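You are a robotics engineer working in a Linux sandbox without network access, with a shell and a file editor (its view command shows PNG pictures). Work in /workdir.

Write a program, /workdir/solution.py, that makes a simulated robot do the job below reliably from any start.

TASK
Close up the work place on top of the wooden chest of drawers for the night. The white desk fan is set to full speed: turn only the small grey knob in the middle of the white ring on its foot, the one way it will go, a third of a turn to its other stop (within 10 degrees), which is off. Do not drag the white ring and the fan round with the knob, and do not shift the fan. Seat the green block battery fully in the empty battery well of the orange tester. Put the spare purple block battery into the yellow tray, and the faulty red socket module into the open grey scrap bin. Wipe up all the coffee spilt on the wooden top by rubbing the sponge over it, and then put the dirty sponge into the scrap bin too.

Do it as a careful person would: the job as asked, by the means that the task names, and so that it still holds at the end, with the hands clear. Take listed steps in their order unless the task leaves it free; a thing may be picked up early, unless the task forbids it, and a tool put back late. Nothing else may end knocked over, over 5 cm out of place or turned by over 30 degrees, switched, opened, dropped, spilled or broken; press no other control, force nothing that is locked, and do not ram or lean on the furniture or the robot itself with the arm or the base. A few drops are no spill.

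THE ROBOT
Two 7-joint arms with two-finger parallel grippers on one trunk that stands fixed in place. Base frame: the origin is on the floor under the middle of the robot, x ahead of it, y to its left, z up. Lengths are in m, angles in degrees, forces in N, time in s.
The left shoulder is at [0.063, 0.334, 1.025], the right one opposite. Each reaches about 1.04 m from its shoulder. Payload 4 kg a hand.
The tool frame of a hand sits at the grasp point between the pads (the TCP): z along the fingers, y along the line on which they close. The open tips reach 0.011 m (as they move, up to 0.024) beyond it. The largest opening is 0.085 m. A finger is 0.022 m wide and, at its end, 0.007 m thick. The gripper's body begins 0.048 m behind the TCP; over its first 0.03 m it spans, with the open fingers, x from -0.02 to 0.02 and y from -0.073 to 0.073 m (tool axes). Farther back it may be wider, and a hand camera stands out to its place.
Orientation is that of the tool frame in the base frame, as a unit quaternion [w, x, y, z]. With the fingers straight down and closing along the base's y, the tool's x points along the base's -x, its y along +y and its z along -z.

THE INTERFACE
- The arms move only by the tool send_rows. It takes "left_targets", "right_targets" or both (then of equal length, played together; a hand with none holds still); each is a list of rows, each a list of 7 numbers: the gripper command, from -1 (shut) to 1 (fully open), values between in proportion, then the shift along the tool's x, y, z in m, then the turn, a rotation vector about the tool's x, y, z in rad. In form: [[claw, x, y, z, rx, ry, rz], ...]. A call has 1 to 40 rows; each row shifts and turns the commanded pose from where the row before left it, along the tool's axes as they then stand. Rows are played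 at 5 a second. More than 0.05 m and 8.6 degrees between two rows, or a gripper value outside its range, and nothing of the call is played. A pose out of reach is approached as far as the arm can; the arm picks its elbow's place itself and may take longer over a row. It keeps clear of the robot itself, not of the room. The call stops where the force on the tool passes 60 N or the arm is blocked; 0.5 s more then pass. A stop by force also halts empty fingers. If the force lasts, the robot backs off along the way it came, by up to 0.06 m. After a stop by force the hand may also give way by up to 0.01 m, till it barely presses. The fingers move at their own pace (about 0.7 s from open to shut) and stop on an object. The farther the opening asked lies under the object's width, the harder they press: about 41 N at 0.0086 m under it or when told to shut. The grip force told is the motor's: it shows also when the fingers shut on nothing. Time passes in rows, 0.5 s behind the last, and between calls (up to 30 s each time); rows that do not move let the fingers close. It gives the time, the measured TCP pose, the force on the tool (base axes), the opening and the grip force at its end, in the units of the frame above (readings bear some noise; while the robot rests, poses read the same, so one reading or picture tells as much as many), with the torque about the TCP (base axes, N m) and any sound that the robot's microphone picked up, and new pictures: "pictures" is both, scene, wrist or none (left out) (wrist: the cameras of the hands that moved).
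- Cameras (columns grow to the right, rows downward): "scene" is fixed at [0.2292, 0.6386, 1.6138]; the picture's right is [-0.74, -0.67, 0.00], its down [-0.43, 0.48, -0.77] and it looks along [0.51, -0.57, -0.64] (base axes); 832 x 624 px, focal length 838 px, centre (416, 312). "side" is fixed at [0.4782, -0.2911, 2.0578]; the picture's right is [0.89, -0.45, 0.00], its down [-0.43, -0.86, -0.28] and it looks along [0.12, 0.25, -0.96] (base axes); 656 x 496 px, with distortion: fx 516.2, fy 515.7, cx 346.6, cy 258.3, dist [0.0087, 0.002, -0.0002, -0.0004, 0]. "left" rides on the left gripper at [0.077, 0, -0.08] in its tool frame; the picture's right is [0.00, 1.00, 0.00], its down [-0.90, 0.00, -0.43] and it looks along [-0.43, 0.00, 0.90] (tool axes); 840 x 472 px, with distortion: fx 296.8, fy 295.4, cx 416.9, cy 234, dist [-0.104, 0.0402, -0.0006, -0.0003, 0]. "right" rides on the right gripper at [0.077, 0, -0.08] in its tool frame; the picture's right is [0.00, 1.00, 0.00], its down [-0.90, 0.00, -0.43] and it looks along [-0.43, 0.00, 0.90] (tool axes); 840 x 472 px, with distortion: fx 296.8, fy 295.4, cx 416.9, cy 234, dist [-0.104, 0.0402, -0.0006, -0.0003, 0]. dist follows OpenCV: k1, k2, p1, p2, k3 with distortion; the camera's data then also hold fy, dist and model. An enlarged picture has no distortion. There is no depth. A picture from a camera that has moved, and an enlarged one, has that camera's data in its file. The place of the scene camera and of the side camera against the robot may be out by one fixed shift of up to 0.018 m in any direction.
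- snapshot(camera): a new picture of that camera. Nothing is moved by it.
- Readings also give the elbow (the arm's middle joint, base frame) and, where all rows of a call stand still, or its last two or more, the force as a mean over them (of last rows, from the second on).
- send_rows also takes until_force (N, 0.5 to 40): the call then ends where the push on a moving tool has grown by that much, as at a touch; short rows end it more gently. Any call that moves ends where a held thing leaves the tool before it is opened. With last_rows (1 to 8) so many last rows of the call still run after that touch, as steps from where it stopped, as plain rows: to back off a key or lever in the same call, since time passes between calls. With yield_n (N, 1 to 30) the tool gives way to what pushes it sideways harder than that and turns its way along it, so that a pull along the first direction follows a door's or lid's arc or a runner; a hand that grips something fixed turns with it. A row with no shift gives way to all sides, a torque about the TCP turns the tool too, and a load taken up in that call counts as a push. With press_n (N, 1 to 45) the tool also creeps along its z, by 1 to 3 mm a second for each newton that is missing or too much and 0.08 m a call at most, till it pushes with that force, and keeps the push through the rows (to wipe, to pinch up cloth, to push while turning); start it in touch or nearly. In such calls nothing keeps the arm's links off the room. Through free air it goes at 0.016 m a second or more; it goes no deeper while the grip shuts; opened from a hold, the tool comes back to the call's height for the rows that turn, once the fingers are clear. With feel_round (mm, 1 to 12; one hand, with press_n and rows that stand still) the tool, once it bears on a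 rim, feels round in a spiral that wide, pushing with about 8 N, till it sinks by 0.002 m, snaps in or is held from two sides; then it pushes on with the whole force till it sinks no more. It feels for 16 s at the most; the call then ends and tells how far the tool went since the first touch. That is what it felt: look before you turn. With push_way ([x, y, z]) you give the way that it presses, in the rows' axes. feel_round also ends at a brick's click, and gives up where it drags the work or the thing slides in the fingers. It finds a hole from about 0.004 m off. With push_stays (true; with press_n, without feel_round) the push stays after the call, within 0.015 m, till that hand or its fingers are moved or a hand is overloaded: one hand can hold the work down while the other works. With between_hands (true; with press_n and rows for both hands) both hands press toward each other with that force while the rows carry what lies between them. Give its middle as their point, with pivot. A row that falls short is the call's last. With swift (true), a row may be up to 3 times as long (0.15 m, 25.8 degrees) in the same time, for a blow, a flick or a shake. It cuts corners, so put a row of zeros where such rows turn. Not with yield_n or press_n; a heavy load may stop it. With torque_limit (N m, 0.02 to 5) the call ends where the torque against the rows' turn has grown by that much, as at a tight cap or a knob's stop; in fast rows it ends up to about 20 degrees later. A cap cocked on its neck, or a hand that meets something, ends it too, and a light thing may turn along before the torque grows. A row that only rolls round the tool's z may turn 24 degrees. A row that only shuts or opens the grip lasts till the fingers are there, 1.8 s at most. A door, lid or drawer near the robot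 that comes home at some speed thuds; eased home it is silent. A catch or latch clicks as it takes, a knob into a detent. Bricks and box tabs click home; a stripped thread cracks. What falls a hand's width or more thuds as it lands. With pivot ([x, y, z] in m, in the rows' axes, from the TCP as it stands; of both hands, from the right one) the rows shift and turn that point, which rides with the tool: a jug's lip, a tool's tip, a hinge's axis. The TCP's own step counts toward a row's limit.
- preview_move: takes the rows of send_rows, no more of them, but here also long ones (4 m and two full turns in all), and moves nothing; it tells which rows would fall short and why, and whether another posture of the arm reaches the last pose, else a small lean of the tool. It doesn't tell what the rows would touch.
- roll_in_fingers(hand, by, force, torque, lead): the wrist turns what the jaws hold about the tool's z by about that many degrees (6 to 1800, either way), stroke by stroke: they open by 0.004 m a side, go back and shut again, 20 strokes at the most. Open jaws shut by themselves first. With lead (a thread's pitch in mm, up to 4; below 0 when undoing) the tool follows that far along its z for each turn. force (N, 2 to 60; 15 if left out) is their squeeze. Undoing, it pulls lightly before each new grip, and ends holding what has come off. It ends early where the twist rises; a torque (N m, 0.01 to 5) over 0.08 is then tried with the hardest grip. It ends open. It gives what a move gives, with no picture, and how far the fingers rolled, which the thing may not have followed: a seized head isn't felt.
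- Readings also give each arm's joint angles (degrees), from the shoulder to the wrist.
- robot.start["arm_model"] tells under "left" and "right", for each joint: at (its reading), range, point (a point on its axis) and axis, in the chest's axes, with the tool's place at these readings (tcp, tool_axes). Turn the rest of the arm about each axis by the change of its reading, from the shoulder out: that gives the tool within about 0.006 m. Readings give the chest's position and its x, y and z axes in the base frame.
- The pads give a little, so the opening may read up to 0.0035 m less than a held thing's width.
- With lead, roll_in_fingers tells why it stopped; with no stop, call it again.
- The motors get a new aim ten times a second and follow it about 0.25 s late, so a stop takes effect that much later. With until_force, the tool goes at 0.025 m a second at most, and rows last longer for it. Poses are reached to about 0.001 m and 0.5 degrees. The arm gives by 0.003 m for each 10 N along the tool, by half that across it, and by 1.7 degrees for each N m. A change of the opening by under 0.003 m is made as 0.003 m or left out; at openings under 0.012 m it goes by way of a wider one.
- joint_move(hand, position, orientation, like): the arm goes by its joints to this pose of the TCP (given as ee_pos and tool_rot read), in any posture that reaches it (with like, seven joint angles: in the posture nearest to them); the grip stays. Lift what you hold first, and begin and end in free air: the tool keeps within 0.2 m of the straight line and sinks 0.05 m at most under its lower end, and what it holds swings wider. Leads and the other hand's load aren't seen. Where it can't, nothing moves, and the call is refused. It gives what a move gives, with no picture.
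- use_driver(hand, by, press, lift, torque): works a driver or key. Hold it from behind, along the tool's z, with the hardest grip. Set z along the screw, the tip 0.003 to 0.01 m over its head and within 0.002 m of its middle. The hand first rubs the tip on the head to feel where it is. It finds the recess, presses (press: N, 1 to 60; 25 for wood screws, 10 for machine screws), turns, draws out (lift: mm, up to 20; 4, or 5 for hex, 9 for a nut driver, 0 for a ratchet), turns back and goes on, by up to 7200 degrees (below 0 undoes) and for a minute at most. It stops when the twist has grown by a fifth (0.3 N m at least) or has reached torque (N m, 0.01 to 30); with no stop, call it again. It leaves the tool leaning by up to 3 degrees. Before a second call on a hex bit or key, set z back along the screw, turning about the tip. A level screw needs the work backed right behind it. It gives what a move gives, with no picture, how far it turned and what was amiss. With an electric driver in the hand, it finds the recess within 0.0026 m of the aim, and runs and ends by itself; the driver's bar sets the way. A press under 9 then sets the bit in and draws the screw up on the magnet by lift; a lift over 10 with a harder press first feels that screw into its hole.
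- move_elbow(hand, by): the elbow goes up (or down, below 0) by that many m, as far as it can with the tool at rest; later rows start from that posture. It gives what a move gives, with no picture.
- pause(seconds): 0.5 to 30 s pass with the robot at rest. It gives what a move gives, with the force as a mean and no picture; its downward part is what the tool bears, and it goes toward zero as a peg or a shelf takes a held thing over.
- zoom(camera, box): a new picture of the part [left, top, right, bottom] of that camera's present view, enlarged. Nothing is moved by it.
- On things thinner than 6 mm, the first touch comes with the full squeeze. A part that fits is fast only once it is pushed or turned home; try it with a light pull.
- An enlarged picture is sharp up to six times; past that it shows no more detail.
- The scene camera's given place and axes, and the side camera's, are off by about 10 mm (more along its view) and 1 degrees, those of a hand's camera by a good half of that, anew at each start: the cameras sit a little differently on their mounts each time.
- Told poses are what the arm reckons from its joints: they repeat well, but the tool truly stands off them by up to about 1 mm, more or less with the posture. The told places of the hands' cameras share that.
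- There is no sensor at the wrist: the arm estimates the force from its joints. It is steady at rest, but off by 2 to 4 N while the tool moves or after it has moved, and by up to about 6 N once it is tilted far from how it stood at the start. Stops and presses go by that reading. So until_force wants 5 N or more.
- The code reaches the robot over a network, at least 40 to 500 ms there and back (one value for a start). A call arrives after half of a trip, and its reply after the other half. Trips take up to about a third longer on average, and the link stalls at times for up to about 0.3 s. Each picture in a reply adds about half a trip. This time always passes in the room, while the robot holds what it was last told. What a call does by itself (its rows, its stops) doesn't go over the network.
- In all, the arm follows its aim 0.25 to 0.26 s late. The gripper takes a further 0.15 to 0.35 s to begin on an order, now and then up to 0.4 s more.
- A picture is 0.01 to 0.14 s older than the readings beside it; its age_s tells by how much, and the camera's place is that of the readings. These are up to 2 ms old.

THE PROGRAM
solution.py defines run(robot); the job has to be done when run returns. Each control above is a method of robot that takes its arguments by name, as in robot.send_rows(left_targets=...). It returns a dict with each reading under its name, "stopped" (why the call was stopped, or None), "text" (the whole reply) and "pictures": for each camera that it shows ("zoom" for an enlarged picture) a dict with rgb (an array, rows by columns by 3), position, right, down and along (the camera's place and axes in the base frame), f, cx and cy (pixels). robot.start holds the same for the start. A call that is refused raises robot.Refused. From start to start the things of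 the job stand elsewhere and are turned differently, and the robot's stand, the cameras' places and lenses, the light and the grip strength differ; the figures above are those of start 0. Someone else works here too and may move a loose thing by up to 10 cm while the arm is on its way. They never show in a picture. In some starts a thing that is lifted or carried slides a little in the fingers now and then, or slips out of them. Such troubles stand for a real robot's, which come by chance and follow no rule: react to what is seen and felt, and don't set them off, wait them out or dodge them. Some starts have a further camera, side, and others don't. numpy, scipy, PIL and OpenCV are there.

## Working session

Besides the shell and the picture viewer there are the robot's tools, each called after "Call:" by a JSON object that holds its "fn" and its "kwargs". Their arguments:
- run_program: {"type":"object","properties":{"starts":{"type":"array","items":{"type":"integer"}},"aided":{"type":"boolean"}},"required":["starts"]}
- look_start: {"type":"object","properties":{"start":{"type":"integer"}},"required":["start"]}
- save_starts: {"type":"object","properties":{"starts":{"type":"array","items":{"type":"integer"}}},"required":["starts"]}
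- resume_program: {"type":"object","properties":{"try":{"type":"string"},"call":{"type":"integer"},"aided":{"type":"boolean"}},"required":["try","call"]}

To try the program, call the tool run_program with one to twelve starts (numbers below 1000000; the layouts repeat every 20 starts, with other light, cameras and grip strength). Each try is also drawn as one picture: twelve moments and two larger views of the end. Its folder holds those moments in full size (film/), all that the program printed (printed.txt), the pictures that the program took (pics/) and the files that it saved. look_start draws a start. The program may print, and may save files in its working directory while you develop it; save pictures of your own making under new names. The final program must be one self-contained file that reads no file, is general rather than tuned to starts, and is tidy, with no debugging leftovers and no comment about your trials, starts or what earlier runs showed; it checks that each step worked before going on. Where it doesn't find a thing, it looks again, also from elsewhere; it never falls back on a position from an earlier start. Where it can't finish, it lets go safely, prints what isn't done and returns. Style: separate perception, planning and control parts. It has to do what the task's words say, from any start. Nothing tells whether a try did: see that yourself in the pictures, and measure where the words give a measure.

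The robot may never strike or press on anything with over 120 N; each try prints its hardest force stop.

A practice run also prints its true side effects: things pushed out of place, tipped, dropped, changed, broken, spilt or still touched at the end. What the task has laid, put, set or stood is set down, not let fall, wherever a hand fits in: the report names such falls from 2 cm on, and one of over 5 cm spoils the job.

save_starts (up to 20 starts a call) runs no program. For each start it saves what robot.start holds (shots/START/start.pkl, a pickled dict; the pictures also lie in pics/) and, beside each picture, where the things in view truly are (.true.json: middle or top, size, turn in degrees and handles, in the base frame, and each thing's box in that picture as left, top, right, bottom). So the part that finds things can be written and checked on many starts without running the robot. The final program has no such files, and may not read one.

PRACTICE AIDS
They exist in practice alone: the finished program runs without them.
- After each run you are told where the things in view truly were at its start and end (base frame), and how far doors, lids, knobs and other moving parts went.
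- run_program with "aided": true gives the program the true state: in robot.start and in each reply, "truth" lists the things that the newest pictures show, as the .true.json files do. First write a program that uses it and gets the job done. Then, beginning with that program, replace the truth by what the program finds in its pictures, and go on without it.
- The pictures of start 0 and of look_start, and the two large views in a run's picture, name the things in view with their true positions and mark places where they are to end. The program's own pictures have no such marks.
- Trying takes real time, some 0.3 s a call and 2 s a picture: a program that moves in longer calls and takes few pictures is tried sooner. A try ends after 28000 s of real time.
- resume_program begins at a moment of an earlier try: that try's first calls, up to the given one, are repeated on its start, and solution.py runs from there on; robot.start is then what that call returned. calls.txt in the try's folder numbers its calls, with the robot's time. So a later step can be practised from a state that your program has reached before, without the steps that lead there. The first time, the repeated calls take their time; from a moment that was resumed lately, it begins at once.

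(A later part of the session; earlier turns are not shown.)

Call:
{"fn": "run_program", "kwargs": {"starts": [103,104,105,106,108,109,110,114,115,116,118,119], "aided": true}}

```text
start 103: the program ran to its end; ended at 89 s after 47 calls; force stops 0; side effects: sponge was laid on the spill, not wiped over it; picture: runs/010_start103/film.png
truly, at the start (base frame, m): desk fan speed dial middle [0.697, -0.413, 0.887], turned to 120.0 degrees (shut 0.0, open 120.0); block battery middle [0.581, -0.347, 0.848], turned 107.0 degrees; battery well top [0.681, -0.115, 0.86], turned 180.0 degrees; block battery middle [0.735, -0.219, 0.848], turned -91.0 degrees; parts tray middle [0.84, -0.07, 0.848], turned -90.0 degrees; socket module middle [0.795, -0.21, 0.849], turned -90.0 degrees; scrap bin middle [0.917, 0.126, 0.902], turned 179.0 degrees; sponge middle [0.685, 0.247, 0.856]; desk fan vanes middle [0.724, -0.421, 1.105], turned to 46500.2 degrees (shut 0.0, open 180.0); tester switch middle [0.624, -0.074, 0.881], slid to 0.0 (shut 0.0, open 0.016); continuity tester middle [0.65, -0.09, 0.861], turned 180.0 degrees
truly, at the end (base frame, m): desk fan speed dial middle [0.697, -0.413, 0.887], turned to 0.0 degrees (shut 0.0, open 120.0); block battery middle [0.581, -0.347, 0.848], turned 107.0 degrees; battery well top [0.681, -0.115, 0.86], turned 180.0 degrees; block battery middle [0.735, -0.219, 0.848], turned -91.0 degrees; parts tray middle [0.84, -0.07, 0.848], turned -90.0 degrees; socket module middle [0.795, -0.21, 0.849], turned -90.0 degrees; scrap bin middle [0.917, 0.126, 0.902], turned 179.0 degrees; sponge middle [0.685, 0.247, 0.856]; tester switch middle [0.624, -0.074, 0.881], slid to 0.0 (shut 0.0, open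 0.016); continuity tester middle [0.65, -0.09, 0.861], turned 180.0 degrees; kitchen scale tare button middle [0.584, 0.415, 0.859], slid to -0.0 (shut 0.0, open 0.002); desk fan vanes middle [0.724, -0.421, 1.105], turned to 336055.6 degrees (shut 0.0, open 180.0); kitchen scale middle [0.67, 0.47, 0.849], turned -90.0 degrees; box screw middle [0.834, -0.069, 0.844], turned -161.0 degrees
truly, parts that move: desk fan speed dial turns from 0 (shut) to 120 (open) degrees: 120 at the start, 0 to 120 on the way, 0 at the end; desk fan vanes turns from 0 (shut) to 180 (open) degrees: 46500.2 at the start, 46500.2 to 336056 on the way, 336056 at the end; tester switch slides from 0 (shut) to 16 (open) mm: 0 at the start, 0 to 0 on the way, 0 at the end; kitchen scale tare button slides from 0 (shut) to 2 (open) mm: -0 at the start, -0 to -0 on the way, -0 at the end; top left drawer unit drawer slides from 0 (shut) to 353 (open) mm: 0 at the start, 0 to 0 on the way, 0 at the end; top right drawer unit drawer slides from 0 (shut) to 353 (open) mm: 0 at the start, 0 to 0 on the way, 0 at the end; brass terminal screw turns from 0 (shut) to 720 (open) degrees: 0 at the start, 0 to 0 on the way, 0 at the end; silver terminal screw turns from 0 (shut) to 720 (open) degrees: 0 at the start, 0 to 0 on the way, 0 at the end

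start 104: the program ran to its end; ended at 86 s after 47 calls; force stops 0; side effects: sponge was laid on the spill, not wiped over it; picture: runs/010_start104/film.png
truly, at the start (base frame, m): desk fan speed dial middle [0.697, -0.413, 0.887], turned to 120.0 degrees (shut 0.0, open 120.0); block battery middle [0.582, -0.229, 0.848], turned 175.0 degrees; battery well top [0.681, -0.115, 0.86], turned 180.0 degrees; block battery middle [0.661, -0.205, 0.848], turned 170.0 degrees; parts tray middle [0.84, -0.07, 0.848], turned -90.0 degrees; socket module middle [0.68, 0.028, 0.849], turned -158.0 degrees; scrap bin middle [0.865, 0.145, 0.902], turned -98.0 degrees; sponge middle [0.58, 0.284, 0.856]; tester switch middle [0.624, -0.074, 0.881], slid to 0.0 (shut 0.0, open 0.016)
truly, at the end (base frame, m): desk fan speed dial middle [0.697, -0.413, 0.887], turned to 0.0 degrees (shut 0.0, open 120.0); block battery middle [0.582, -0.229, 0.848], turned 175.0 degrees; battery well top [0.681, -0.115, 0.86], turned 180.0 degrees; block battery middle [0.661, -0.205, 0.848], turned 170.0 degrees; parts tray middle [0.84, -0.07, 0.848], turned -90.0 degrees; socket module middle [0.68, 0.028, 0.849], turned -158.0 degrees; scrap bin middle [0.865, 0.145, 0.902], turned -98.0 degrees; sponge middle [0.58, 0.284, 0.856]; tester switch middle [0.624, -0.074, 0.881], slid to 0.0 (shut 0.0, open 0.016); continuity tester middle [0.65, -0.09, 0.861], turned 180.0 degrees; kitchen scale tare button middle [0.584, 0.415, 0.859], slid to -0.0 (shut 0.0, open 0.002); desk fan vanes middle [0.724, -0.421, 1.105], turned to 322843.1 degrees (shut 0.0, open 180.0); kitchen scale middle [0.67, 0.47, 0.849], turned -90.0 degrees; box screw middle [0.834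, -0.069, 0.844], turned -161.0 degrees
truly, parts that move: desk fan speed dial turns from 0 (shut) to 120 (open) degrees: 120 at the start, 0 to 120 on the way, 0 at the end; tester switch slides from 0 (shut) to 16 (open) mm: 0 at the start, 0 to 0 on the way, 0 at the end; desk fan vanes turns from 0 (shut) to 180 (open) degrees: 73178.6 at the start, 73178.6 to 322843 on the way, 322843 at the end; kitchen scale tare button slides from 0 (shut) to 2 (open) mm: -0 at the start, -0 to -0 on the way, -0 at the end; top left drawer unit drawer slides from 0 (shut) to 353 (open) mm: 0 at the start, 0 to 0 on the way, 0 at the end; brass terminal screw turns from 0 (shut) to 720 (open) degrees: 0 at the start, 0 to 0 on the way, 0 at the end; silver terminal screw turns from 0 (shut) to 720 (open) degrees: 0 at the start, 0 to 0 on the way, 0 at the end; top right drawer unit drawer slides from 0 (shut) to 353 (open) mm: 0 at the start, 0 to 0 on the way, 0 at the end

start 105: the program ran to its end; ended at 90 s after 47 calls; force stops 0; side effects: sponge was laid on the spill, not wiped over it; picture: runs/010_start105/film.png
truly, at the start (base frame, m): desk fan speed dial middle [0.697, -0.363, 0.887], turned to 120.0 degrees (shut 0.0, open 120.0); block battery middle [0.589, -0.164, 0.848], turned -137.0 degrees; battery well top [0.681, -0.065, 0.86], turned 180.0 degrees; block battery middle [0.588, -0.263, 0.848], turned 76.0 degrees; parts tray middle [0.84, -0.02, 0.848], turned -90.0 degrees; socket module middle [0.622, 0.082, 0.849], turned -177.0 degrees; scrap bin middle [0.85, 0.251, 0.902], turned -25.0 degrees; sponge middle [0.661, 0.304, 0.856]; desk fan vanes middle [0.724, -0.371, 1.105], turned to 48734.3 degrees (shut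 0.0, open 180.0); tester switch middle [0.624, -0.024, 0.881], slid to 0.0 (shut 0.0, open 0.016); continuity tester middle [0.65, -0.04, 0.861], turned 180.0 degrees; kitchen scale tare button middle [0.584, 0.465, 0.859], slid to -0.0 (shut 0.0, open 0.002); desk fan middle [0.765, -0.382, 1.039], turned -105.0 degrees
truly, at the end (base frame, m): desk fan speed dial middle [0.697, -0.363, 0.887], turned to 0.0 degrees (shut 0.0, open 120.0); block battery middle [0.589, -0.164, 0.848], turned -137.0 degrees; battery well top [0.681, -0.065, 0.86], turned 180.0 degrees; block battery middle [0.588, -0.263, 0.848], turned 76.0 degrees; parts tray middle [0.84, -0.02, 0.848], turned -90.0 degrees; socket module middle [0.622, 0.082, 0.849], turned -177.0 degrees; scrap bin middle [0.85, 0.251, 0.902], turned -25.0 degrees; sponge middle [0.661, 0.304, 0.856]; tester switch middle [0.624, -0.024, 0.881], slid to 0.0 (shut 0.0, open 0.016); continuity tester middle [0.65, -0.04, 0.861], turned 180.0 degrees; desk fan vanes middle [0.724, -0.371, 1.105], turned to 340181.4 degrees (shut 0.0, open 180.0); kitchen scale tare button middle [0.584, 0.465, 0.859], slid to -0.0 (shut 0.0, open 0.002); desk fan middle [0.764, -0.382, 1.039], turned -105.0 degrees; kitchen scale middle [0.67, 0.52, 0.849], turned -90.0 degrees; box screw middle [0.834, -0.019, 0.844], turned -161.0 degrees
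truly, parts that move: desk fan speed dial turns from 0 (shut) to 120 (open) degrees: 120 at the start, -0 to 120 on the way, 0 at the end; desk fan vanes turns from 0 (shut) to 180 (open) degrees: 48734.3 at the start, 48734.3 to 340181 on the way, 340181 at the end; tester switch slides from 0 (shut) to 16 (open) mm: 0 at the start, 0 to 0 on the way, 0 at the end; kitchen scale tare button slides from 0 (shut) to 2 (open) mm: -0 at the start, -0 to -0 on the way, -0 at the end; silver terminal screw turns from 0 (shut) to 720 (open) degrees: 0 at the start, 0 to 0 on the way, 0 at the end; brass terminal screw turns from 0 (shut) to 720 (open) degrees: 0 at the start, 0 to 0 on the way, 0 at the end; top left drawer unit drawer slides from 0 (shut) to 353 (open) mm: 0 at the start, 0 to 0 on the way, 0 at the end; top right drawer unit drawer slides from 0 (shut) to 353 (open) mm: 0 at the start, 0 to 0 on the way, 0 at the end

start 106: the program ran to its end; ended at 81 s after 47 calls; force stops 0; side effects: sponge was laid on the spill, not wiped over it; picture: runs/010_start106/film.png
truly, at the start (base frame, m): desk fan speed dial middle [0.747, -0.413, 0.887], turned to 120.0 degrees (shut 0.0, open 120.0); block battery middle [0.615, -0.35, 0.848], turned 5.0 degrees; battery well top [0.731, -0.115, 0.86], turned 180.0 degrees; block battery middle [0.609, -0.237, 0.848], turned -55.0 degrees; parts tray middle [0.89, -0.07, 0.848], turned -90.0 degrees; socket module middle [0.758, -0.201, 0.849], turned 77.0 degrees; scrap bin middle [0.956, 0.163, 0.902], turned 177.0 degrees; sponge middle [0.664, 0.292, 0.856]
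truly, at the end (base frame, m): desk fan speed dial middle [0.747, -0.413, 0.887], turned to 0.0 degrees (shut 0.0, open 120.0); block battery middle [0.615, -0.35, 0.848], turned 5.0 degrees; battery well top [0.731, -0.115, 0.86], turned 180.0 degrees; block battery middle [0.609, -0.237, 0.848], turned -55.0 degrees; parts tray middle [0.89, -0.07, 0.848], turned -90.0 degrees; socket module middle [0.758, -0.201, 0.849], turned 77.0 degrees; scrap bin middle [0.956, 0.163, 0.902], turned 177.0 degrees; sponge middle [0.664, 0.292, 0.856]; tester switch middle [0.674, -0.074, 0.881], slid to 0.0 (shut 0.0, open 0.016); continuity tester middle [0.7, -0.09, 0.861], turned 180.0 degrees; kitchen scale tare button middle [0.634, 0.415, 0.859], slid to -0.0 (shut 0.0, open 0.002); desk fan vanes middle [0.774, -0.421, 1.105], turned to 336759.6 degrees (shut 0.0, open 180.0); kitchen scale middle [0.72, 0.47, 0.849], turned -90.0 degrees
truly, parts that move: desk fan speed dial turns from 0 (shut) to 120 (open) degrees: 120 at the start, -0 to 120 on the way, 0 at the end; desk fan vanes turns from 0 (shut) to 180 (open) degrees: 100648 at the start, 100648 to 336760 on the way, 336760 at the end; tester switch slides from 0 (shut) to 16 (open) mm: 0 at the start, 0 to 0 on the way, 0 at the end; kitchen scale tare button slides from 0 (shut) to 2 (open) mm: -0 at the start, -0 to -0 on the way, -0 at the end; top left drawer unit drawer slides from 0 (shut) to 353 (open) mm: 0 at the start, 0 to 0 on the way, 0 at the end; top right drawer unit drawer slides from 0 (shut) to 353 (open) mm: 0 at the start, 0 to 0 on the way, 0 at the end; silver terminal screw turns from 0 (shut) to 720 (open) degrees: 0 at the start, 0 to 0 on the way, 0 at the end; brass terminal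 screw turns from 0 (shut) to 720 (open) degrees: 0 at the start, 0 to 0 on the way, 0 at the end

start 108: the program ran to its end; ended at 91 s after 47 calls; force stops 0; side effects: sponge was laid on the spill, not wiped over it; picture: runs/010_start108/film.png
truly, at the start (base frame, m): desk fan speed dial middle [0.697, -0.413, 0.887], turned to 120.0 degrees (shut 0.0, open 120.0); block battery middle [0.656, -0.235, 0.848], turned -17.0 degrees; battery well top [0.681, -0.115, 0.86], turned 180.0 degrees; block battery middle [0.783, -0.223, 0.848], turned 128.0 degrees; parts tray middle [0.84, -0.07, 0.848], turned -90.0 degrees; socket module middle [0.743, -0.136, 0.849], turned 81.0 degrees; scrap bin middle [0.868, 0.157, 0.902], turned -81.0 degrees; sponge middle [0.619, 0.32, 0.856]; tester switch middle [0.624, -0.074, 0.881], slid to 0.0 (shut 0.0, open 0.016); continuity tester middle [0.65, -0.09, 0.861], turned 180.0 degrees
truly, at the end (base frame, m): desk fan speed dial middle [0.697, -0.413, 0.887], turned to 0.0 degrees (shut 0.0, open 120.0); block battery middle [0.656, -0.235, 0.848], turned -17.0 degrees; battery well top [0.681, -0.115, 0.86], turned 180.0 degrees; block battery middle [0.783, -0.223, 0.848], turned 128.0 degrees; parts tray middle [0.84, -0.07, 0.848], turned -90.0 degrees; socket module middle [0.743, -0.136, 0.849], turned 81.0 degrees; scrap bin middle [0.868, 0.157, 0.902], turned -81.0 degrees; sponge middle [0.619, 0.32, 0.856]; tester switch middle [0.624, -0.074, 0.881], slid to 0.0 (shut 0.0, open 0.016); continuity tester middle [0.65, -0.09, 0.861], turned 180.0 degrees; kitchen scale tare button middle [0.584, 0.415, 0.859], slid to -0.0 (shut 0.0, open 0.002); desk fan vanes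 middle [0.724, -0.421, 1.105], turned to 370605.8 degrees (shut 0.0, open 180.0); kitchen scale middle [0.67, 0.47, 0.849], turned -90.0 degrees; box screw middle [0.834, -0.069, 0.844], turned -161.0 degrees
truly, parts that move: desk fan speed dial turns from 0 (shut) to 120 (open) degrees: 120 at the start, 0 to 120 on the way, 0 at the end; tester switch slides from 0 (shut) to 16 (open) mm: 0 at the start, 0 to 0 on the way, 0 at the end; desk fan vanes turns from 0 (shut) to 180 (open) degrees: 100942 at the start, 100942 to 370606 on the way, 370606 at the end; kitchen scale tare button slides from 0 (shut) to 2 (open) mm: -0 at the start, -0 to -0 on the way, -0 at the end; top left drawer unit drawer slides from 0 (shut) to 353 (open) mm: 0 at the start, 0 to 0 on the way, 0 at the end; brass terminal screw turns from 0 (shut) to 720 (open) degrees: 0 at the start, 0 to 0 on the way, 0 at the end; silver terminal screw turns from 0 (shut) to 720 (open) degrees: 0 at the start, 0 to 0 on the way, 0 at the end; top right drawer unit drawer slides from 0 (shut) to 353 (open) mm: 0 at the start, 0 to 0 on the way, 0 at the end

start 109: the program ran to its end; ended at 107 s after 47 calls; force stops 0; side effects: sponge was laid on the spill, not wiped over it; picture: runs/010_start109/film.png
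truly, at the start (base frame, m): desk fan speed dial middle [0.697, -0.363, 0.887], turned to 120.0 degrees (shut 0.0, open 120.0); block battery middle [0.639, -0.133, 0.848], turned 117.0 degrees; battery well top [0.681, -0.065, 0.86], turned 180.0 degrees; block battery middle [0.762, -0.178, 0.848], turned 24.0 degrees; parts tray middle [0.84, -0.02, 0.848], turned -90.0 degrees; socket module middle [0.575, 0.092, 0.849], turned -80.0 degrees; scrap bin middle [0.828, 0.271, 0.902], turned -176.0 degrees; sponge middle [0.604, 0.285, 0.856]; tester switch middle [0.624, -0.024, 0.881], slid to 0.0 (shut 0.0, open 0.016); kitchen scale tare button middle [0.584, 0.465, 0.859], slid to -0.0 (shut 0.0, open 0.002)
truly, at the end (base frame, m): desk fan speed dial middle [0.697, -0.363, 0.887], turned to 0.0 degrees (shut 0.0, open 120.0); block battery middle [0.639, -0.133, 0.848], turned 117.0 degrees; battery well top [0.681, -0.065, 0.86], turned 180.0 degrees; block battery middle [0.762, -0.178, 0.848], turned 24.0 degrees; parts tray middle [0.84, -0.02, 0.848], turned -90.0 degrees; socket module middle [0.575, 0.092, 0.849], turned -80.0 degrees; scrap bin middle [0.828, 0.271, 0.902], turned -176.0 degrees; sponge middle [0.604, 0.285, 0.856]; tester switch middle [0.624, -0.024, 0.881], slid to 0.0 (shut 0.0, open 0.016); continuity tester middle [0.65, -0.04, 0.861], turned 180.0 degrees; desk fan vanes middle [0.724, -0.371, 1.105], turned to 423253.3 degrees (shut 0.0, open 180.0); kitchen scale tare button middle [0.584, 0.465, 0.859], slid to -0.0 (shut 0.0, open 0.002); desk fan middle [0.765, -0.382, 1.039], turned -105.0 degrees; kitchen scale middle [0.67, 0.52, 0.849], turned -90.0 degrees; box screw middle [0.834, -0.019, 0.844], turned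 -161.0 degrees
truly, parts that move: desk fan speed dial turns from 0 (shut) to 120 (open) degrees: 120 at the start, -0 to 120 on the way, 0 at the end; tester switch slides from 0 (shut) to 16 (open) mm: 0 at the start, 0 to 0 on the way, 0 at the end; kitchen scale tare button slides from 0 (shut) to 2 (open) mm: -0 at the start, -0 to -0 on the way, -0 at the end; desk fan vanes turns from 0 (shut) to 180 (open) degrees: 102080 at the start, 102080 to 423253 on the way, 423253 at the end; silver terminal screw turns from 0 (shut) to 720 (open) degrees: 0 at the start, 0 to 0 on the way, 0 at the end; brass terminal screw turns from 0 (shut) to 720 (open) degrees: 0 at the start, 0 to 0 on the way, 0 at the end; top left drawer unit drawer slides from 0 (shut) to 353 (open) mm: 0 at the start, 0 to 0 on the way, 0 at the end; top right drawer unit drawer slides from 0 (shut) to 353 (open) mm: 0 at the start, 0 to 0 on the way, 0 at the end

start 110: the program ran to its end; ended at 83 s after 47 calls; force stops 0; side effects: sponge was laid on the spill, not wiped over it; picture: runs/010_start110/film.png
truly, at the start (base frame, m): desk fan speed dial middle [0.747, -0.413, 0.887], turned to 120.0 degrees (shut 0.0, open 120.0); block battery middle [0.633, 0.011, 0.848], turned 98.0 degrees; battery well top [0.731, -0.115, 0.86], turned 180.0 degrees; block battery middle [0.616, -0.376, 0.848], turned -53.0 degrees; parts tray middle [0.89, -0.07, 0.848], turned -90.0 degrees; socket module middle [0.812, 0.146, 0.849], turned -151.0 degrees; scrap bin middle [0.93, 0.21, 0.902], turned 180.0 degrees; sponge middle [0.643, 0.263, 0.856]
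truly, at the end (base frame, m): desk fan speed dial middle [0.747, -0.413, 0.887], turned to 0.0 degrees (shut 0.0, open 120.0); block battery middle [0.633, 0.011, 0.848], turned 98.0 degrees; battery well top [0.731, -0.115, 0.86], turned 180.0 degrees; block battery middle [0.616, -0.376, 0.848], turned -53.0 degrees; parts tray middle [0.89, -0.07, 0.848], turned -90.0 degrees; socket module middle [0.812, 0.146, 0.849], turned -151.0 degrees; scrap bin middle [0.93, 0.21, 0.902], turned 180.0 degrees; sponge middle [0.643, 0.263, 0.856]; tester switch middle [0.674, -0.074, 0.881], slid to 0.0 (shut 0.0, open 0.016); continuity tester middle [0.7, -0.09, 0.861], turned 180.0 degrees; kitchen scale tare button middle [0.634, 0.415, 0.859], slid to -0.0 (shut 0.0, open 0.002); desk fan vanes middle [0.774, -0.421, 1.105], turned to 342755.7 degrees (shut 0.0, open 180.0); kitchen scale middle [0.72, 0.47, 0.849], turned -90.0 degrees
truly, parts that move: desk fan speed dial turns from 0 (shut) to 120 (open) degrees: 120 at the start, -0 to 120 on the way, 0 at the end; desk fan vanes turns from 0 (shut) to 180 (open) degrees: 101111 at the start, 101111 to 342756 on the way, 342756 at the end; tester switch slides from 0 (shut) to 16 (open) mm: 0 at the start, 0 to 0 on the way, 0 at the end; kitchen scale tare button slides from 0 (shut) to 2 (open) mm: -0 at the start, -0 to -0 on the way, -0 at the end; top left drawer unit drawer slides from 0 (shut) to 353 (open) mm: 0 at the start, 0 to 0 on the way, 0 at the end; top right drawer unit drawer slides from 0 (shut) to 353 (open) mm: 0 at the start, 0 to 0 on the way, 0 at the end

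start 114: the program ran to its end; ended at 85 s after 47 calls; force stops 0; side effects: sponge was laid on the spill, not wiped over it; picture: runs/010_start114/film.png
truly, at the start (base frame, m): desk fan speed dial middle [0.747, -0.413, 0.887], turned to 120.0 degrees (shut 0.0, open 120.0); block battery middle [0.621, -0.286, 0.848], turned -155.0 degrees; battery well top [0.731, -0.115, 0.86], turned 180.0 degrees; block battery middle [0.734, -0.225, 0.848], turned -4.0 degrees; parts tray middle [0.89, -0.07, 0.848], turned -90.0 degrees; socket module middle [0.704, 0.026, 0.849], turned 118.0 degrees; scrap bin middle [0.95, 0.277, 0.902], turned -11.0 degrees; sponge middle [0.665, 0.315, 0.856]
truly, at the end (base frame, m): desk fan speed dial middle [0.747, -0.413, 0.887], turned to 0.0 degrees (shut 0.0, open 120.0); block battery middle [0.621, -0.286, 0.848], turned -155.0 degrees; battery well top [0.731, -0.115, 0.86], turned 180.0 degrees; block battery middle [0.734, -0.225, 0.848], turned -4.0 degrees; parts tray middle [0.89, -0.07, 0.848], turned -90.0 degrees; socket module middle [0.704, 0.026, 0.849], turned 118.0 degrees; scrap bin middle [0.95, 0.277, 0.902], turned -11.0 degrees; sponge middle [0.665, 0.315, 0.856]; tester switch middle [0.674, -0.074, 0.881], slid to 0.0 (shut 0.0, open 0.016); continuity tester middle [0.7, -0.09, 0.861], turned 180.0 degrees; kitchen scale tare button middle [0.634, 0.415, 0.859], slid to -0.0 (shut 0.0, open 0.002); desk fan vanes middle [0.774, -0.421, 1.105], turned to 345460.9 degrees (shut 0.0, open 180.0); kitchen scale middle [0.72, 0.47, 0.849], turned -90.0 degrees
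truly, parts that move: desk fan speed dial turns from 0 (shut) to 120 (open) degrees: 120 at the start, 0 to 120 on the way, 0 at the end; desk fan vanes turns from 0 (shut) to 180 (open) degrees: 101069 at the start, 101069 to 345461 on the way, 345461 at the end; tester switch slides from 0 (shut) to 16 (open) mm: 0 at the start, 0 to 0 on the way, 0 at the end; kitchen scale tare button slides from 0 (shut) to 2 (open) mm: -0 at the start, -0 to -0 on the way, -0 at the end; top left drawer unit drawer slides from 0 (shut) to 353 (open) mm: 0 at the start, 0 to 0 on the way, 0 at the end; brass terminal screw turns from 0 (shut) to 720 (open) degrees: 0 at the start, 0 to 0 on the way, 0 at the end; silver terminal screw turns from 0 (shut) to 720 (open) degrees: 0 at the start, 0 to 0 on the way, 0 at the end; top right drawer unit drawer slides from 0 (shut) to 353 (open) mm: 0 at the start, 0 to 0 on the way, 0 at the end

start 115: the program ran to its end; ended at 95 s after 47 calls; force stops 0; side effects: sponge was laid on the spill, not wiped over it; picture: runs/010_start115/film.png
truly, at the start (base frame, m): desk fan speed dial middle [0.697, -0.413, 0.887], turned to 120.0 degrees (shut 0.0, open 120.0); block battery middle [0.562, -0.379, 0.848], turned -86.0 degrees; battery well top [0.681, -0.115, 0.86], turned 180.0 degrees; block battery middle [0.737, -0.223, 0.848], turned 168.0 degrees; parts tray middle [0.84, -0.07, 0.848], turned -90.0 degrees; socket module middle [0.597, 0.179, 0.849], turned 106.0 degrees; scrap bin middle [0.849, 0.175, 0.902], turned -12.0 degrees; sponge middle [0.685, 0.294, 0.856]; desk fan vanes middle [0.725, -0.421, 1.105], turned to 47891.3 degrees (shut 0.0, open 180.0); tester switch middle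 [0.624, -0.074, 0.881], slid to 0.0 (shut 0.0, open 0.016); continuity tester middle [0.65, -0.09, 0.861], turned 180.0 degrees
truly, at the end (base frame, m): desk fan speed dial middle [0.697, -0.413, 0.887], turned to 9.4 degrees (shut 0.0, open 120.0); block battery middle [0.562, -0.379, 0.848], turned -86.0 degrees; battery well top [0.681, -0.115, 0.86], turned 180.0 degrees; block battery middle [0.737, -0.223, 0.848], turned 168.0 degrees; parts tray middle [0.84, -0.07, 0.848], turned -90.0 degrees; socket module middle [0.597, 0.179, 0.849], turned 106.0 degrees; scrap bin middle [0.849, 0.175, 0.902], turned -12.0 degrees; sponge middle [0.685, 0.294, 0.856]; tester switch middle [0.624, -0.074, 0.881], slid to 0.0 (shut 0.0, open 0.016); continuity tester middle [0.65, -0.09, 0.861], turned 180.0 degrees; kitchen scale tare button middle [0.584, 0.415, 0.859], slid to -0.0 (shut 0.0, open 0.002); desk fan vanes middle [0.724, -0.42, 1.105], turned to 352229.3 degrees (shut 0.0, open 180.0); silver terminal screw middle [0.606, 0.164, 0.858], turned to 0.0 degrees (shut 0.0, open 720.0); brass terminal screw middle [0.597, 0.196, 0.858], turned to 0.0 degrees (shut 0.0, open 720.0); kitchen scale middle [0.67, 0.47, 0.849], turned -90.0 degrees; box screw middle [0.834, -0.069, 0.844], turned -161.0 degrees
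truly, parts that move: desk fan speed dial turns from 0 (shut) to 120 (open) degrees: 120 at the start, 9.4 to 120 on the way, 9.4 at the end; desk fan vanes turns from 0 (shut) to 180 (open) degrees: 47891.3 at the start, 47891.3 to 352229 on the way, 352229 at the end; tester switch slides from 0 (shut) to 16 (open) mm: 0 at the start, 0 to 0 on the way, 0 at the end; kitchen scale tare button slides from 0 (shut) to 2 (open) mm: -0 at the start, -0 to -0 on the way, -0 at the end; top left drawer unit drawer slides from 0 (shut) to 353 (open) mm: 0 at the start, 0 to 0 on the way, 0 at the end; silver terminal screw turns from 0 (shut) to 720 (open) degrees: 0 at the start, 0 to 0 on the way, 0 at the end; brass terminal screw turns from 0 (shut) to 720 (open) degrees: 0 at the start, 0 to 0 on the way, 0 at the end; top right drawer unit drawer slides from 0 (shut) to 353 (open) mm: 0 at the start, 0 to 0 on the way, 0 at the end

start 116: the program ran to its end; ended at 84 s after 47 calls; force stops 0; side effects: sponge was laid on the spill, not wiped over it; picture: runs/010_start116/film.png
truly, at the start (base frame, m): desk fan speed dial middle [0.697, -0.413, 0.887], turned to 120.0 degrees (shut 0.0, open 120.0); block battery middle [0.579, -0.288, 0.848], turned -99.0 degrees; battery well top [0.681, -0.115, 0.86], turned 180.0 degrees; block battery middle [0.703, -0.209, 0.848], turned 9.0 degrees; parts tray middle [0.84, -0.07, 0.848], turned -90.0 degrees; socket module middle [0.839, 0.035, 0.849], turned 44.0 degrees; scrap bin middle [0.892, 0.216, 0.902], turned 3.0 degrees; sponge middle [0.668, 0.289, 0.856]; tester switch middle [0.624, -0.074, 0.881], slid to 0.0 (shut 0.0, open 0.016)
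truly, at the end (base frame, m): desk fan speed dial middle [0.697, -0.413, 0.887], turned to 0.0 degrees (shut 0.0, open 120.0); block battery middle [0.579, -0.288, 0.848], turned -99.0 degrees; battery well top [0.681, -0.115, 0.86], turned 180.0 degrees; block battery middle [0.703, -0.209, 0.848], turned 9.0 degrees; parts tray middle [0.84, -0.07, 0.848], turned -90.0 degrees; socket module middle [0.839, 0.035, 0.849], turned 44.0 degrees; scrap bin middle [0.892, 0.216, 0.902], turned 3.0 degrees; sponge middle [0.668, 0.289, 0.856]; tester switch middle [0.624, -0.074, 0.881], slid to 0.0 (shut 0.0, open 0.016); continuity tester middle [0.65, -0.09, 0.861], turned 180.0 degrees; kitchen scale tare button middle [0.584, 0.415, 0.859], slid to -0.0 (shut 0.0, open 0.002); desk fan vanes middle [0.725, -0.42, 1.105], turned to 348025.6 degrees (shut 0.0, open 180.0); kitchen scale middle [0.67, 0.47, 0.849], turned -90.0 degrees; box screw middle [0.834, -0.069, 0.844], turned -161.0 degrees
truly, parts that move: desk fan speed dial turns from 0 (shut) to 120 (open) degrees: 120 at the start, -0 to 120 on the way, 0 at the end; tester switch slides from 0 (shut) to 16 (open) mm: 0 at the start, 0 to 0 on the way, 0 at the end; desk fan vanes turns from 0 (shut) to 180 (open) degrees: 100942 at the start, 100942 to 348026 on the way, 348026 at the end; kitchen scale tare button slides from 0 (shut) to 2 (open) mm: -0 at the start, -0 to -0 on the way, -0 at the end; top left drawer unit drawer slides from 0 (shut) to 353 (open) mm: 0 at the start, 0 to 0 on the way, 0 at the end; silver terminal screw turns from 0 (shut) to 720 (open) degrees: 0 at the start, 0 to 0 on the way, 0 at the end; brass terminal screw turns from 0 (shut) to 720 (open) degrees: 0 at the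 start, 0 to 0 on the way, 0 at the end; top right drawer unit drawer slides from 0 (shut) to 353 (open) mm: 0 at the start, 0 to 0 on the way, 0 at the end

start 118: the program ran to its end; ended at 88 s after 47 calls; force stops 0; side effects: sponge was laid on the spill, not wiped over it; picture: runs/010_start118/film.png
truly, at the start (base frame, m): desk fan speed dial middle [0.697, -0.463, 0.887], turned to 120.0 degrees (shut 0.0, open 120.0); block battery middle [0.599, -0.277, 0.848], turned -121.0 degrees; battery well top [0.681, -0.165, 0.86], turned 180.0 degrees; block battery middle [0.681, -0.264, 0.848], turned 49.0 degrees; parts tray middle [0.84, -0.12, 0.848], turned -90.0 degrees; socket module middle [0.754, -0.139, 0.849], turned 89.0 degrees; scrap bin middle [0.815, 0.131, 0.902], turned 1.0 degrees; sponge middle [0.624, 0.26, 0.856]; tester switch middle [0.624, -0.124, 0.881], slid to 0.0 (shut 0.0, open 0.016)
truly, at the end (base frame, m): desk fan speed dial middle [0.697, -0.463, 0.887], turned to 0.0 degrees (shut 0.0, open 120.0); block battery middle [0.599, -0.277, 0.848], turned -121.0 degrees; battery well top [0.681, -0.165, 0.86], turned 180.0 degrees; block battery middle [0.681, -0.264, 0.848], turned 49.0 degrees; parts tray middle [0.84, -0.12, 0.848], turned -90.0 degrees; socket module middle [0.754, -0.139, 0.849], turned 89.0 degrees; scrap bin middle [0.815, 0.131, 0.902], turned 1.0 degrees; sponge middle [0.624, 0.26, 0.856]; tester switch middle [0.624, -0.124, 0.881], slid to 0.0 (shut 0.0, open 0.016); continuity tester middle [0.65, -0.14, 0.861], turned 180.0 degrees; kitchen scale tare button middle [0.584, 0.365, 0.859], slid to -0.0 (shut 0.0, open 0.002); kitchen scale middle [0.67, 0.42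, 0.849], turned -90.0 degrees; desk fan vanes middle [0.724, -0.471, 1.105], turned to 355624.9 degrees (shut 0.0, open 180.0); box screw middle [0.834, -0.119, 0.844], turned -161.0 degrees
truly, parts that move: desk fan speed dial turns from 0 (shut) to 120 (open) degrees: 120 at the start, -0 to 120 on the way, 0 at the end; tester switch slides from 0 (shut) to 16 (open) mm: 0 at the start, 0 to 0 on the way, 0 at the end; desk fan vanes turns from 0 (shut) to 180 (open) degrees: 100016 at the start, 100016 to 355625 on the way, 355625 at the end; kitchen scale tare button slides from 0 (shut) to 2 (open) mm: -0 at the start, -0 to -0 on the way, -0 at the end; top left drawer unit drawer slides from 0 (shut) to 353 (open) mm: 0 at the start, 0 to 0 on the way, 0 at the end; brass terminal screw turns from 0 (shut) to 720 (open) degrees: 0 at the start, 0 to 0 on the way, 0 at the end; top right drawer unit drawer slides from 0 (shut) to 353 (open) mm: 0 at the start, 0 to 0 on the way, 0 at the end; silver terminal screw turns from 0 (shut) to 720 (open) degrees: 0 at the start, 0 to 0 on the way, 0 at the end

start 119: the program ran to its end; ended at 85 s after 47 calls; force stops 0; side effects: sponge was laid on the spill, not wiped over it; picture: runs/010_start119/film.png
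truly, at the start (base frame, m): desk fan speed dial middle [0.697, -0.463, 0.887], turned to 120.0 degrees (shut 0.0, open 120.0); block battery middle [0.571, -0.319, 0.848], turned -153.0 degrees; battery well top [0.681, -0.165, 0.86], turned 180.0 degrees; block battery middle [0.633, -0.25, 0.848], turned 88.0 degrees; parts tray middle [0.84, -0.12, 0.848], turned -90.0 degrees; socket module middle [0.946, -0.032, 0.849], turned 142.0 degrees; scrap bin middle [0.908, 0.217, 0.902], turned -5.0 degrees; sponge middle [0.634, 0.243, 0.856]; tester switch middle [0.624, -0.124, 0.881], slid to 0.0 (shut 0.0, open 0.016)
truly, at the end (base frame, m): desk fan speed dial middle [0.697, -0.463, 0.887], turned to 0.0 degrees (shut 0.0, open 120.0); block battery middle [0.571, -0.319, 0.848], turned -153.0 degrees; battery well top [0.681, -0.165, 0.86], turned 180.0 degrees; block battery middle [0.633, -0.25, 0.848], turned 88.0 degrees; parts tray middle [0.84, -0.12, 0.848], turned -90.0 degrees; socket module middle [0.946, -0.032, 0.849], turned 142.0 degrees; scrap bin middle [0.908, 0.217, 0.902], turned -5.0 degrees; sponge middle [0.634, 0.243, 0.856]; tester switch middle [0.624, -0.124, 0.881], slid to 0.0 (shut 0.0, open 0.016); continuity tester middle [0.65, -0.14, 0.861], turned 180.0 degrees; kitchen scale tare button middle [0.584, 0.365, 0.859], slid to -0.0 (shut 0.0, open 0.002); kitchen scale middle [0.67, 0.42, 0.849], turned -90.0 degrees; desk fan vanes middle [0.724, -0.471, 1.105], turned to 344727.5 degrees (shut 0.0, open 180.0); box screw middle [0.834, -0.119, 0.844], turned -161.0 degrees
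truly, parts that move: desk fan speed dial turns from 0 (shut) to 120 (open) degrees: 120 at the start, -0 to 120 on the way, 0 at the end; tester switch slides from 0 (shut) to 16 (open) mm: 0 at the start, 0 to 0 on the way, 0 at the end; desk fan vanes turns from 0 (shut) to 180 (open) degrees: 99720.9 at the start, 99720.9 to 344728 on the way, 344728 at the end; kitchen scale tare button slides from 0 (shut) to 2 (open) mm: -0 at the start, -0 to -0 on the way, -0 at the end; top left drawer unit drawer slides from 0 (shut) to 353 (open) mm: 0 at the start, 0 to 0 on the way, 0 at the end; brass terminal screw turns from 0 (shut) to 720 (open) degrees: 0 at the start, 0 to 0 on the way, 0 at the end; silver terminal screw turns from 0 (shut) to 720 (open) degrees: 0 at the start, 0 to 0 on the way, 0 at the end; top right drawer unit drawer slides from 0 (shut) to 353 (open) mm: 0 at the start, 0 to 0 on the way, 0 at the end
```

```bash
cd /workdir; for s in 115 106; do sed -n 12,32p runs/010_start$s/log.txt | awk '{$1=$1};1' | cut -c1-135; done; for d in runs/010*; do tail -1 $d/log.txt | cut -c1-4; done | tr '\n' ' '
```

```text
r 41.9 [ 0.539 -0.3928 1.0135] [-133 -28 -97 106 -48 54 46] [ 0.7 -0.5 0.5] 0.33 el 0.185 [-0.9, -0.7, 0.7] [0.06, -0.1, 0.17] 0.0852
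r 45.6 [ 0.5389 -0.3921 1.0133] [-169 -11 -154 107 -13 38 15] [0.6 0.2 0.3] 0.19 el 0.043 [-0.1, 0.1, 1.0] [0.1, 0.14, 0.15] 0.0852
r 51.3 [ 0.6127 -0.4017 0.9283] [-140 -79 -91 138 -151 87 98] [0.3 0.3 0.8] 0.38 el 0.404 [-0.6, 1.9, 2.0] [-0.16, 0.19, -0.17] 0.0852
r 53.4 [ 0.6126 -0.4015 0.9278] [-140 -79 -91 138 -151 87 98] [0.2 0.5 0.3] 0.43 el 0.404 [-0.1, 1.3, 2.1] [-0.13, 0.23, -0.12] 0.0552
r 55.9 [ 0.6564 -0.3728 0.9161] [-119 -70 -108 110 -138 -2 61] [ 0. -0.4 -0.1] 0.13 el 0.306 [-2.3, -0.8, 0.9] [-0.07, 0.1, 0.25] 0.055
r 57.8 [ 0.6895 -0.405 0.8977] [-126 -75 -108 106 -137 2 59] [0.4 0.1 0.2] 0.18 el 0.311 [-0.9, 0.2, 4.1] [0.27, 0.44, 0.06] 0.0552
r 60.3 [ 0.689 -0.4052 0.898 ] [-126 -75 -108 106 -137 2 59] [-0.1 -0.1 0.5] 0.18 el 0.312 [-0.8, -0.1, 3.4] [0.18, 0.41, 0.08] 0.0312
r 65.1 [ 0.6858 -0.4157 0.8986] [-160 -88 -92 118 -155 110 102] [-0.5 0.2 1.1] 0.48 el 0.413 [-0.7, 3.0, 1.3] [-0.33, -0.06, -0.22] 0.0
r 66.5 [ 0.6867 -0.4156 0.8976] [-161 -88 -92 117 -154 110 102] [0.4 0.3 0.1] 0.28 el 0.413 [-0.4, 3.3, 0.4] [-0.21, -0.06, -0.29] 0.05
r 68.0 [ 0.6408 -0.4277 0.9163] [-165 -78 -96 124 -143 114 115] [-0.7 0.2 0.1] 0.05 el 0.382 [-0.6, 2.4, -0.2] [-0.05, -0.05, -0.3] 0.0
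r 71.5 [ 0.6565 -0.3722 0.9165] [-120 -69 -109 110 -125 -3 48] [0.1 0.2 0.3] 0.33 el 0.299 [-0.4, 1.0, 0.5] [0.02, 0.14, -0.1] 0.0544
r 73.4 [ 0.689 -0.4049 0.8983] [-126 -74 -108 106 -125 2 47] [-0.1 0.2 0.8] 0.46 el 0.312 [-0.8, 1.4, 1.6] [-0.06, 0.21, -0.09] 0.0544
r 74.7 [ 0.6889 -0.4049 0.8984] [-126 -74 -108 106 -125 3 47] [-0.2 0.2 0.9] 0.46 el 0.312 [-1.2, 1.2, 1.1] [-0.11, 0.16, -0.08] 0.0308
r 79.4 [ 0.6853 -0.4152 0.8981] [-158 -92 -87 120 -159 109 94] [-0.8 0.1 0.6] 0.3 el 0.439 [-0.2, 1.3, -1.9] [-0.04, -0.08, -0.25] 0.03
r 81.0 [ 0.6853 -0.4152 0.8981] [-158 -92 -87 120 -159 109 94] [-0.8 0.1 0.6] 0.3 el 0.44 [0.0, 1.7, -1.4] [0.0, -0.06, -0.23] 0.0548
r 82.2 [ 0.6394 -0.4253 0.9173] [-161 -83 -92 127 -148 114 108] [-1.4 -0.3 1.1] 0.45 el 0.41 [1.0, 0.8, -2.0] [0.1, -0.27, -0.03] 0.054
r 84.0 [ 0.612 -0.4024 0.9283] [-141 -80 -91 139 -152 89 98] [-0.4 -0.4 0.8] 0.29 el 0.407 [-0.6, 0.5, -1.5] [-0.06, -0.29, -0.03] 0.05
r 89.0 [ 0.6121 -0.4023 0.9279] [-141 -79 -91 138 -152 88 98] [-0.3 -0.3 0.4] 0.14 el 0.405 [-1.0, 1.0, -0.3] [-0.1, -0.1, 0.0] 0.0852
r 92.0 [ 0.5379 -0.393 1.0142] [-136 -55 -69 106 -73 85 64] [-0.4 -0.7 1.2] 0.35 el 0.359 [0.4, -2.8, 0.9] [0.31, 0.07, 0.17] 0.0852
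r 94.6 [ 0.5197 -0.0997 1.1404] [-99 -64 -48 94 -75 92 28] [-0.3 0.3 0.4] 0.26 el 0.42 [-1.3, 0.1, 0.7] [-0.03, -0.14, 0.06] 0.0852
182.37979292869568
r 38.6 [ 0.5893 -0.3935 1.0129] [-40 23 -47 98 28 44 -24] [ 1.1 0.3 -0.1] 0.25 el 0.096 [-0.8, -0.1, 3.4] [0.12, -0.02, 0.13] 0.0852
r 40.5 [ 0.589 -0.393 1.0129] [-35 21 -39 98 23 42 -19] [ 0.8 0.8 -0.1] 0.26 el 0.077 [-0.2, -0.5, 2.1] [0.08, 0.0, 0.16] 0.0852
r 43.6 [ 0.6633 -0.4024 0.9277] [ 14 42 29 132 10 -60 -22] [1. 0.4 0.2] 0.29 el 0.096 [2.8, 0.1, 5.1] [0.1, 0.71, 0.11] 0.0852
r 45.1 [ 0.6632 -0.4024 0.9275] [ 14 42 29 132 10 -60 -22] [0.9 0.4 0. ] 0.23 el 0.096 [2.8, 0.0, 5.2] [0.13, 0.73, 0.15] 0.0552
r 47.6 [ 0.7068 -0.3707 0.917 ] [ 62 80 82 103 -62 13 -21] [0.4 1.7 0.8] 0.25 el 0.341 [0.5, -0.3, 2.5] [0.29, 0.34, -0.02] 0.0552
r 49.4 [ 0.7402 -0.4042 0.8979] [ 54 80 78 98 -63 9 -19] [1.1 0.9 0.4] 0.08 el 0.316 [-1.0, 0.7, 2.2] [0.11, 0.36, 0.13] 0.0552
r 51.1 [ 0.7391 -0.4056 0.898 ] [ 54 79 77 99 -63 8 -19] [-0. -0.5 0.5] 0.05 el 0.316 [-2.3, -1.4, 2.7] [0.26, 0.26, 0.17] 0.0312
r 55.6 [ 0.736 -0.4162 0.898 ] [ -5 50 26 111 46 -64 -31] [-0.3 -0.3 0.5] 0.25 el 0.091 [0.0, -2.6, 4.0] [-0.18, 0.63, -0.05] 0.0312 cl
r 57.2 [ 0.7363 -0.4149 0.8974] [ -5 50 26 111 46 -64 -31] [ 0. 1. -0.1] 0.15 el 0.091 [2.1, -0.8, 2.6] [-0.02, 0.38, 0.17] 0.0548
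r 58.4 [ 0.6917 -0.4274 0.9172] [ -7 46 26 118 49 -68 -28] [0.2 0.5 1. ] 0.27 el 0.091 [2.1, 1.3, 3.8] [0.05, 0.52, -0.08] 0.0548
r 61.7 [ 0.7066 -0.3711 0.9171] [ 60 75 77 103 -41 8 -39] [0.2 1.3 0.9] 0.42 el 0.314 [2.2, -2.2, 2.8] [0.53, 0.23, 0.02] 0.0548
r 63.5 [ 0.74 -0.4042 0.8971] [ 53 76 73 99 -41 5 -39] [ 0.9 0.9 -0.4] 0.36 el 0.295 [1.6, -0.4, 2.7] [0.22, 0.44, -0.04] 0.0548
r 64.6 [ 0.7382 -0.4046 0.8976] [ 53 76 73 99 -41 5 -39] [-0.9 0.5 0.1] 0.18 el 0.296 [-1.5, -0.3, 3.1] [0.37, 0.44, -0.18] 0.0312
r 69.2 [ 0.7347 -0.4159 0.8975] [ 5 54 38 113 41 -70 -38] [-1.4 -0.6 0. ] 0.25 el 0.146 [0.3, -1.4, 1.7] [-0.21, 0.49, -0.07] 0.0312
r 70.5 [ 0.7353 -0.415 0.8976] [ 5 54 38 113 41 -70 -38] [-0.8 0.3 0.1] 0.29 el 0.145 [5.2, 2.4, 5.6] [-0.03, 1.07, -0.03] 0.0548 click
r 71.7 [ 0.6902 -0.4244 0.9171] [ 4 49 40 120 44 -74 -35] [-0.6 0.6 0.9] 0.25 el 0.148 [3.9, 0.7, 3.3] [0.1, 0.74, 0.03] 0.0548
r 73.2 [ 0.6611 -0.4032 0.9284] [ 22 45 41 132 14 -61 -32] [-1.2 -0.4 0.9] 0.11 el 0.143 [3.4, 0.8, 3.6] [0.17, 0.44, 0.04] 0.0548
r 76.1 [ 0.6619 -0.4027 0.9279] [ 9 40 22 132 7 -59 -16] [-0.4 0.1 0.4] 0.19 el 0.069 [2.3, 0.4, 2.4] [0.09, 0.41, 0.02] 0.0852
r 79.0 [ 0.5877 -0.3941 1.0139] [-22 18 -20 99 11 40 -10] [-0.5 -0.3 0.9] 0.28 el 0.039 [1.1, -1.1, 2.7] [0.4, 0.4, 0.12] 0.0852
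r 81.3 [ 0.5195 -0.0997 1.1402] [ 16 8 -29 94 36 55 -58] [-0.5 0.3 0.2] 0.33 el 0.029 [0.6, -1.3, 1.2] [0.04, -0.03, 0.14] 0.0852
163.40027928352356
172. 165. 173. 163. 175. 196. 160. 169. 182. 166. 170. 169. 
```

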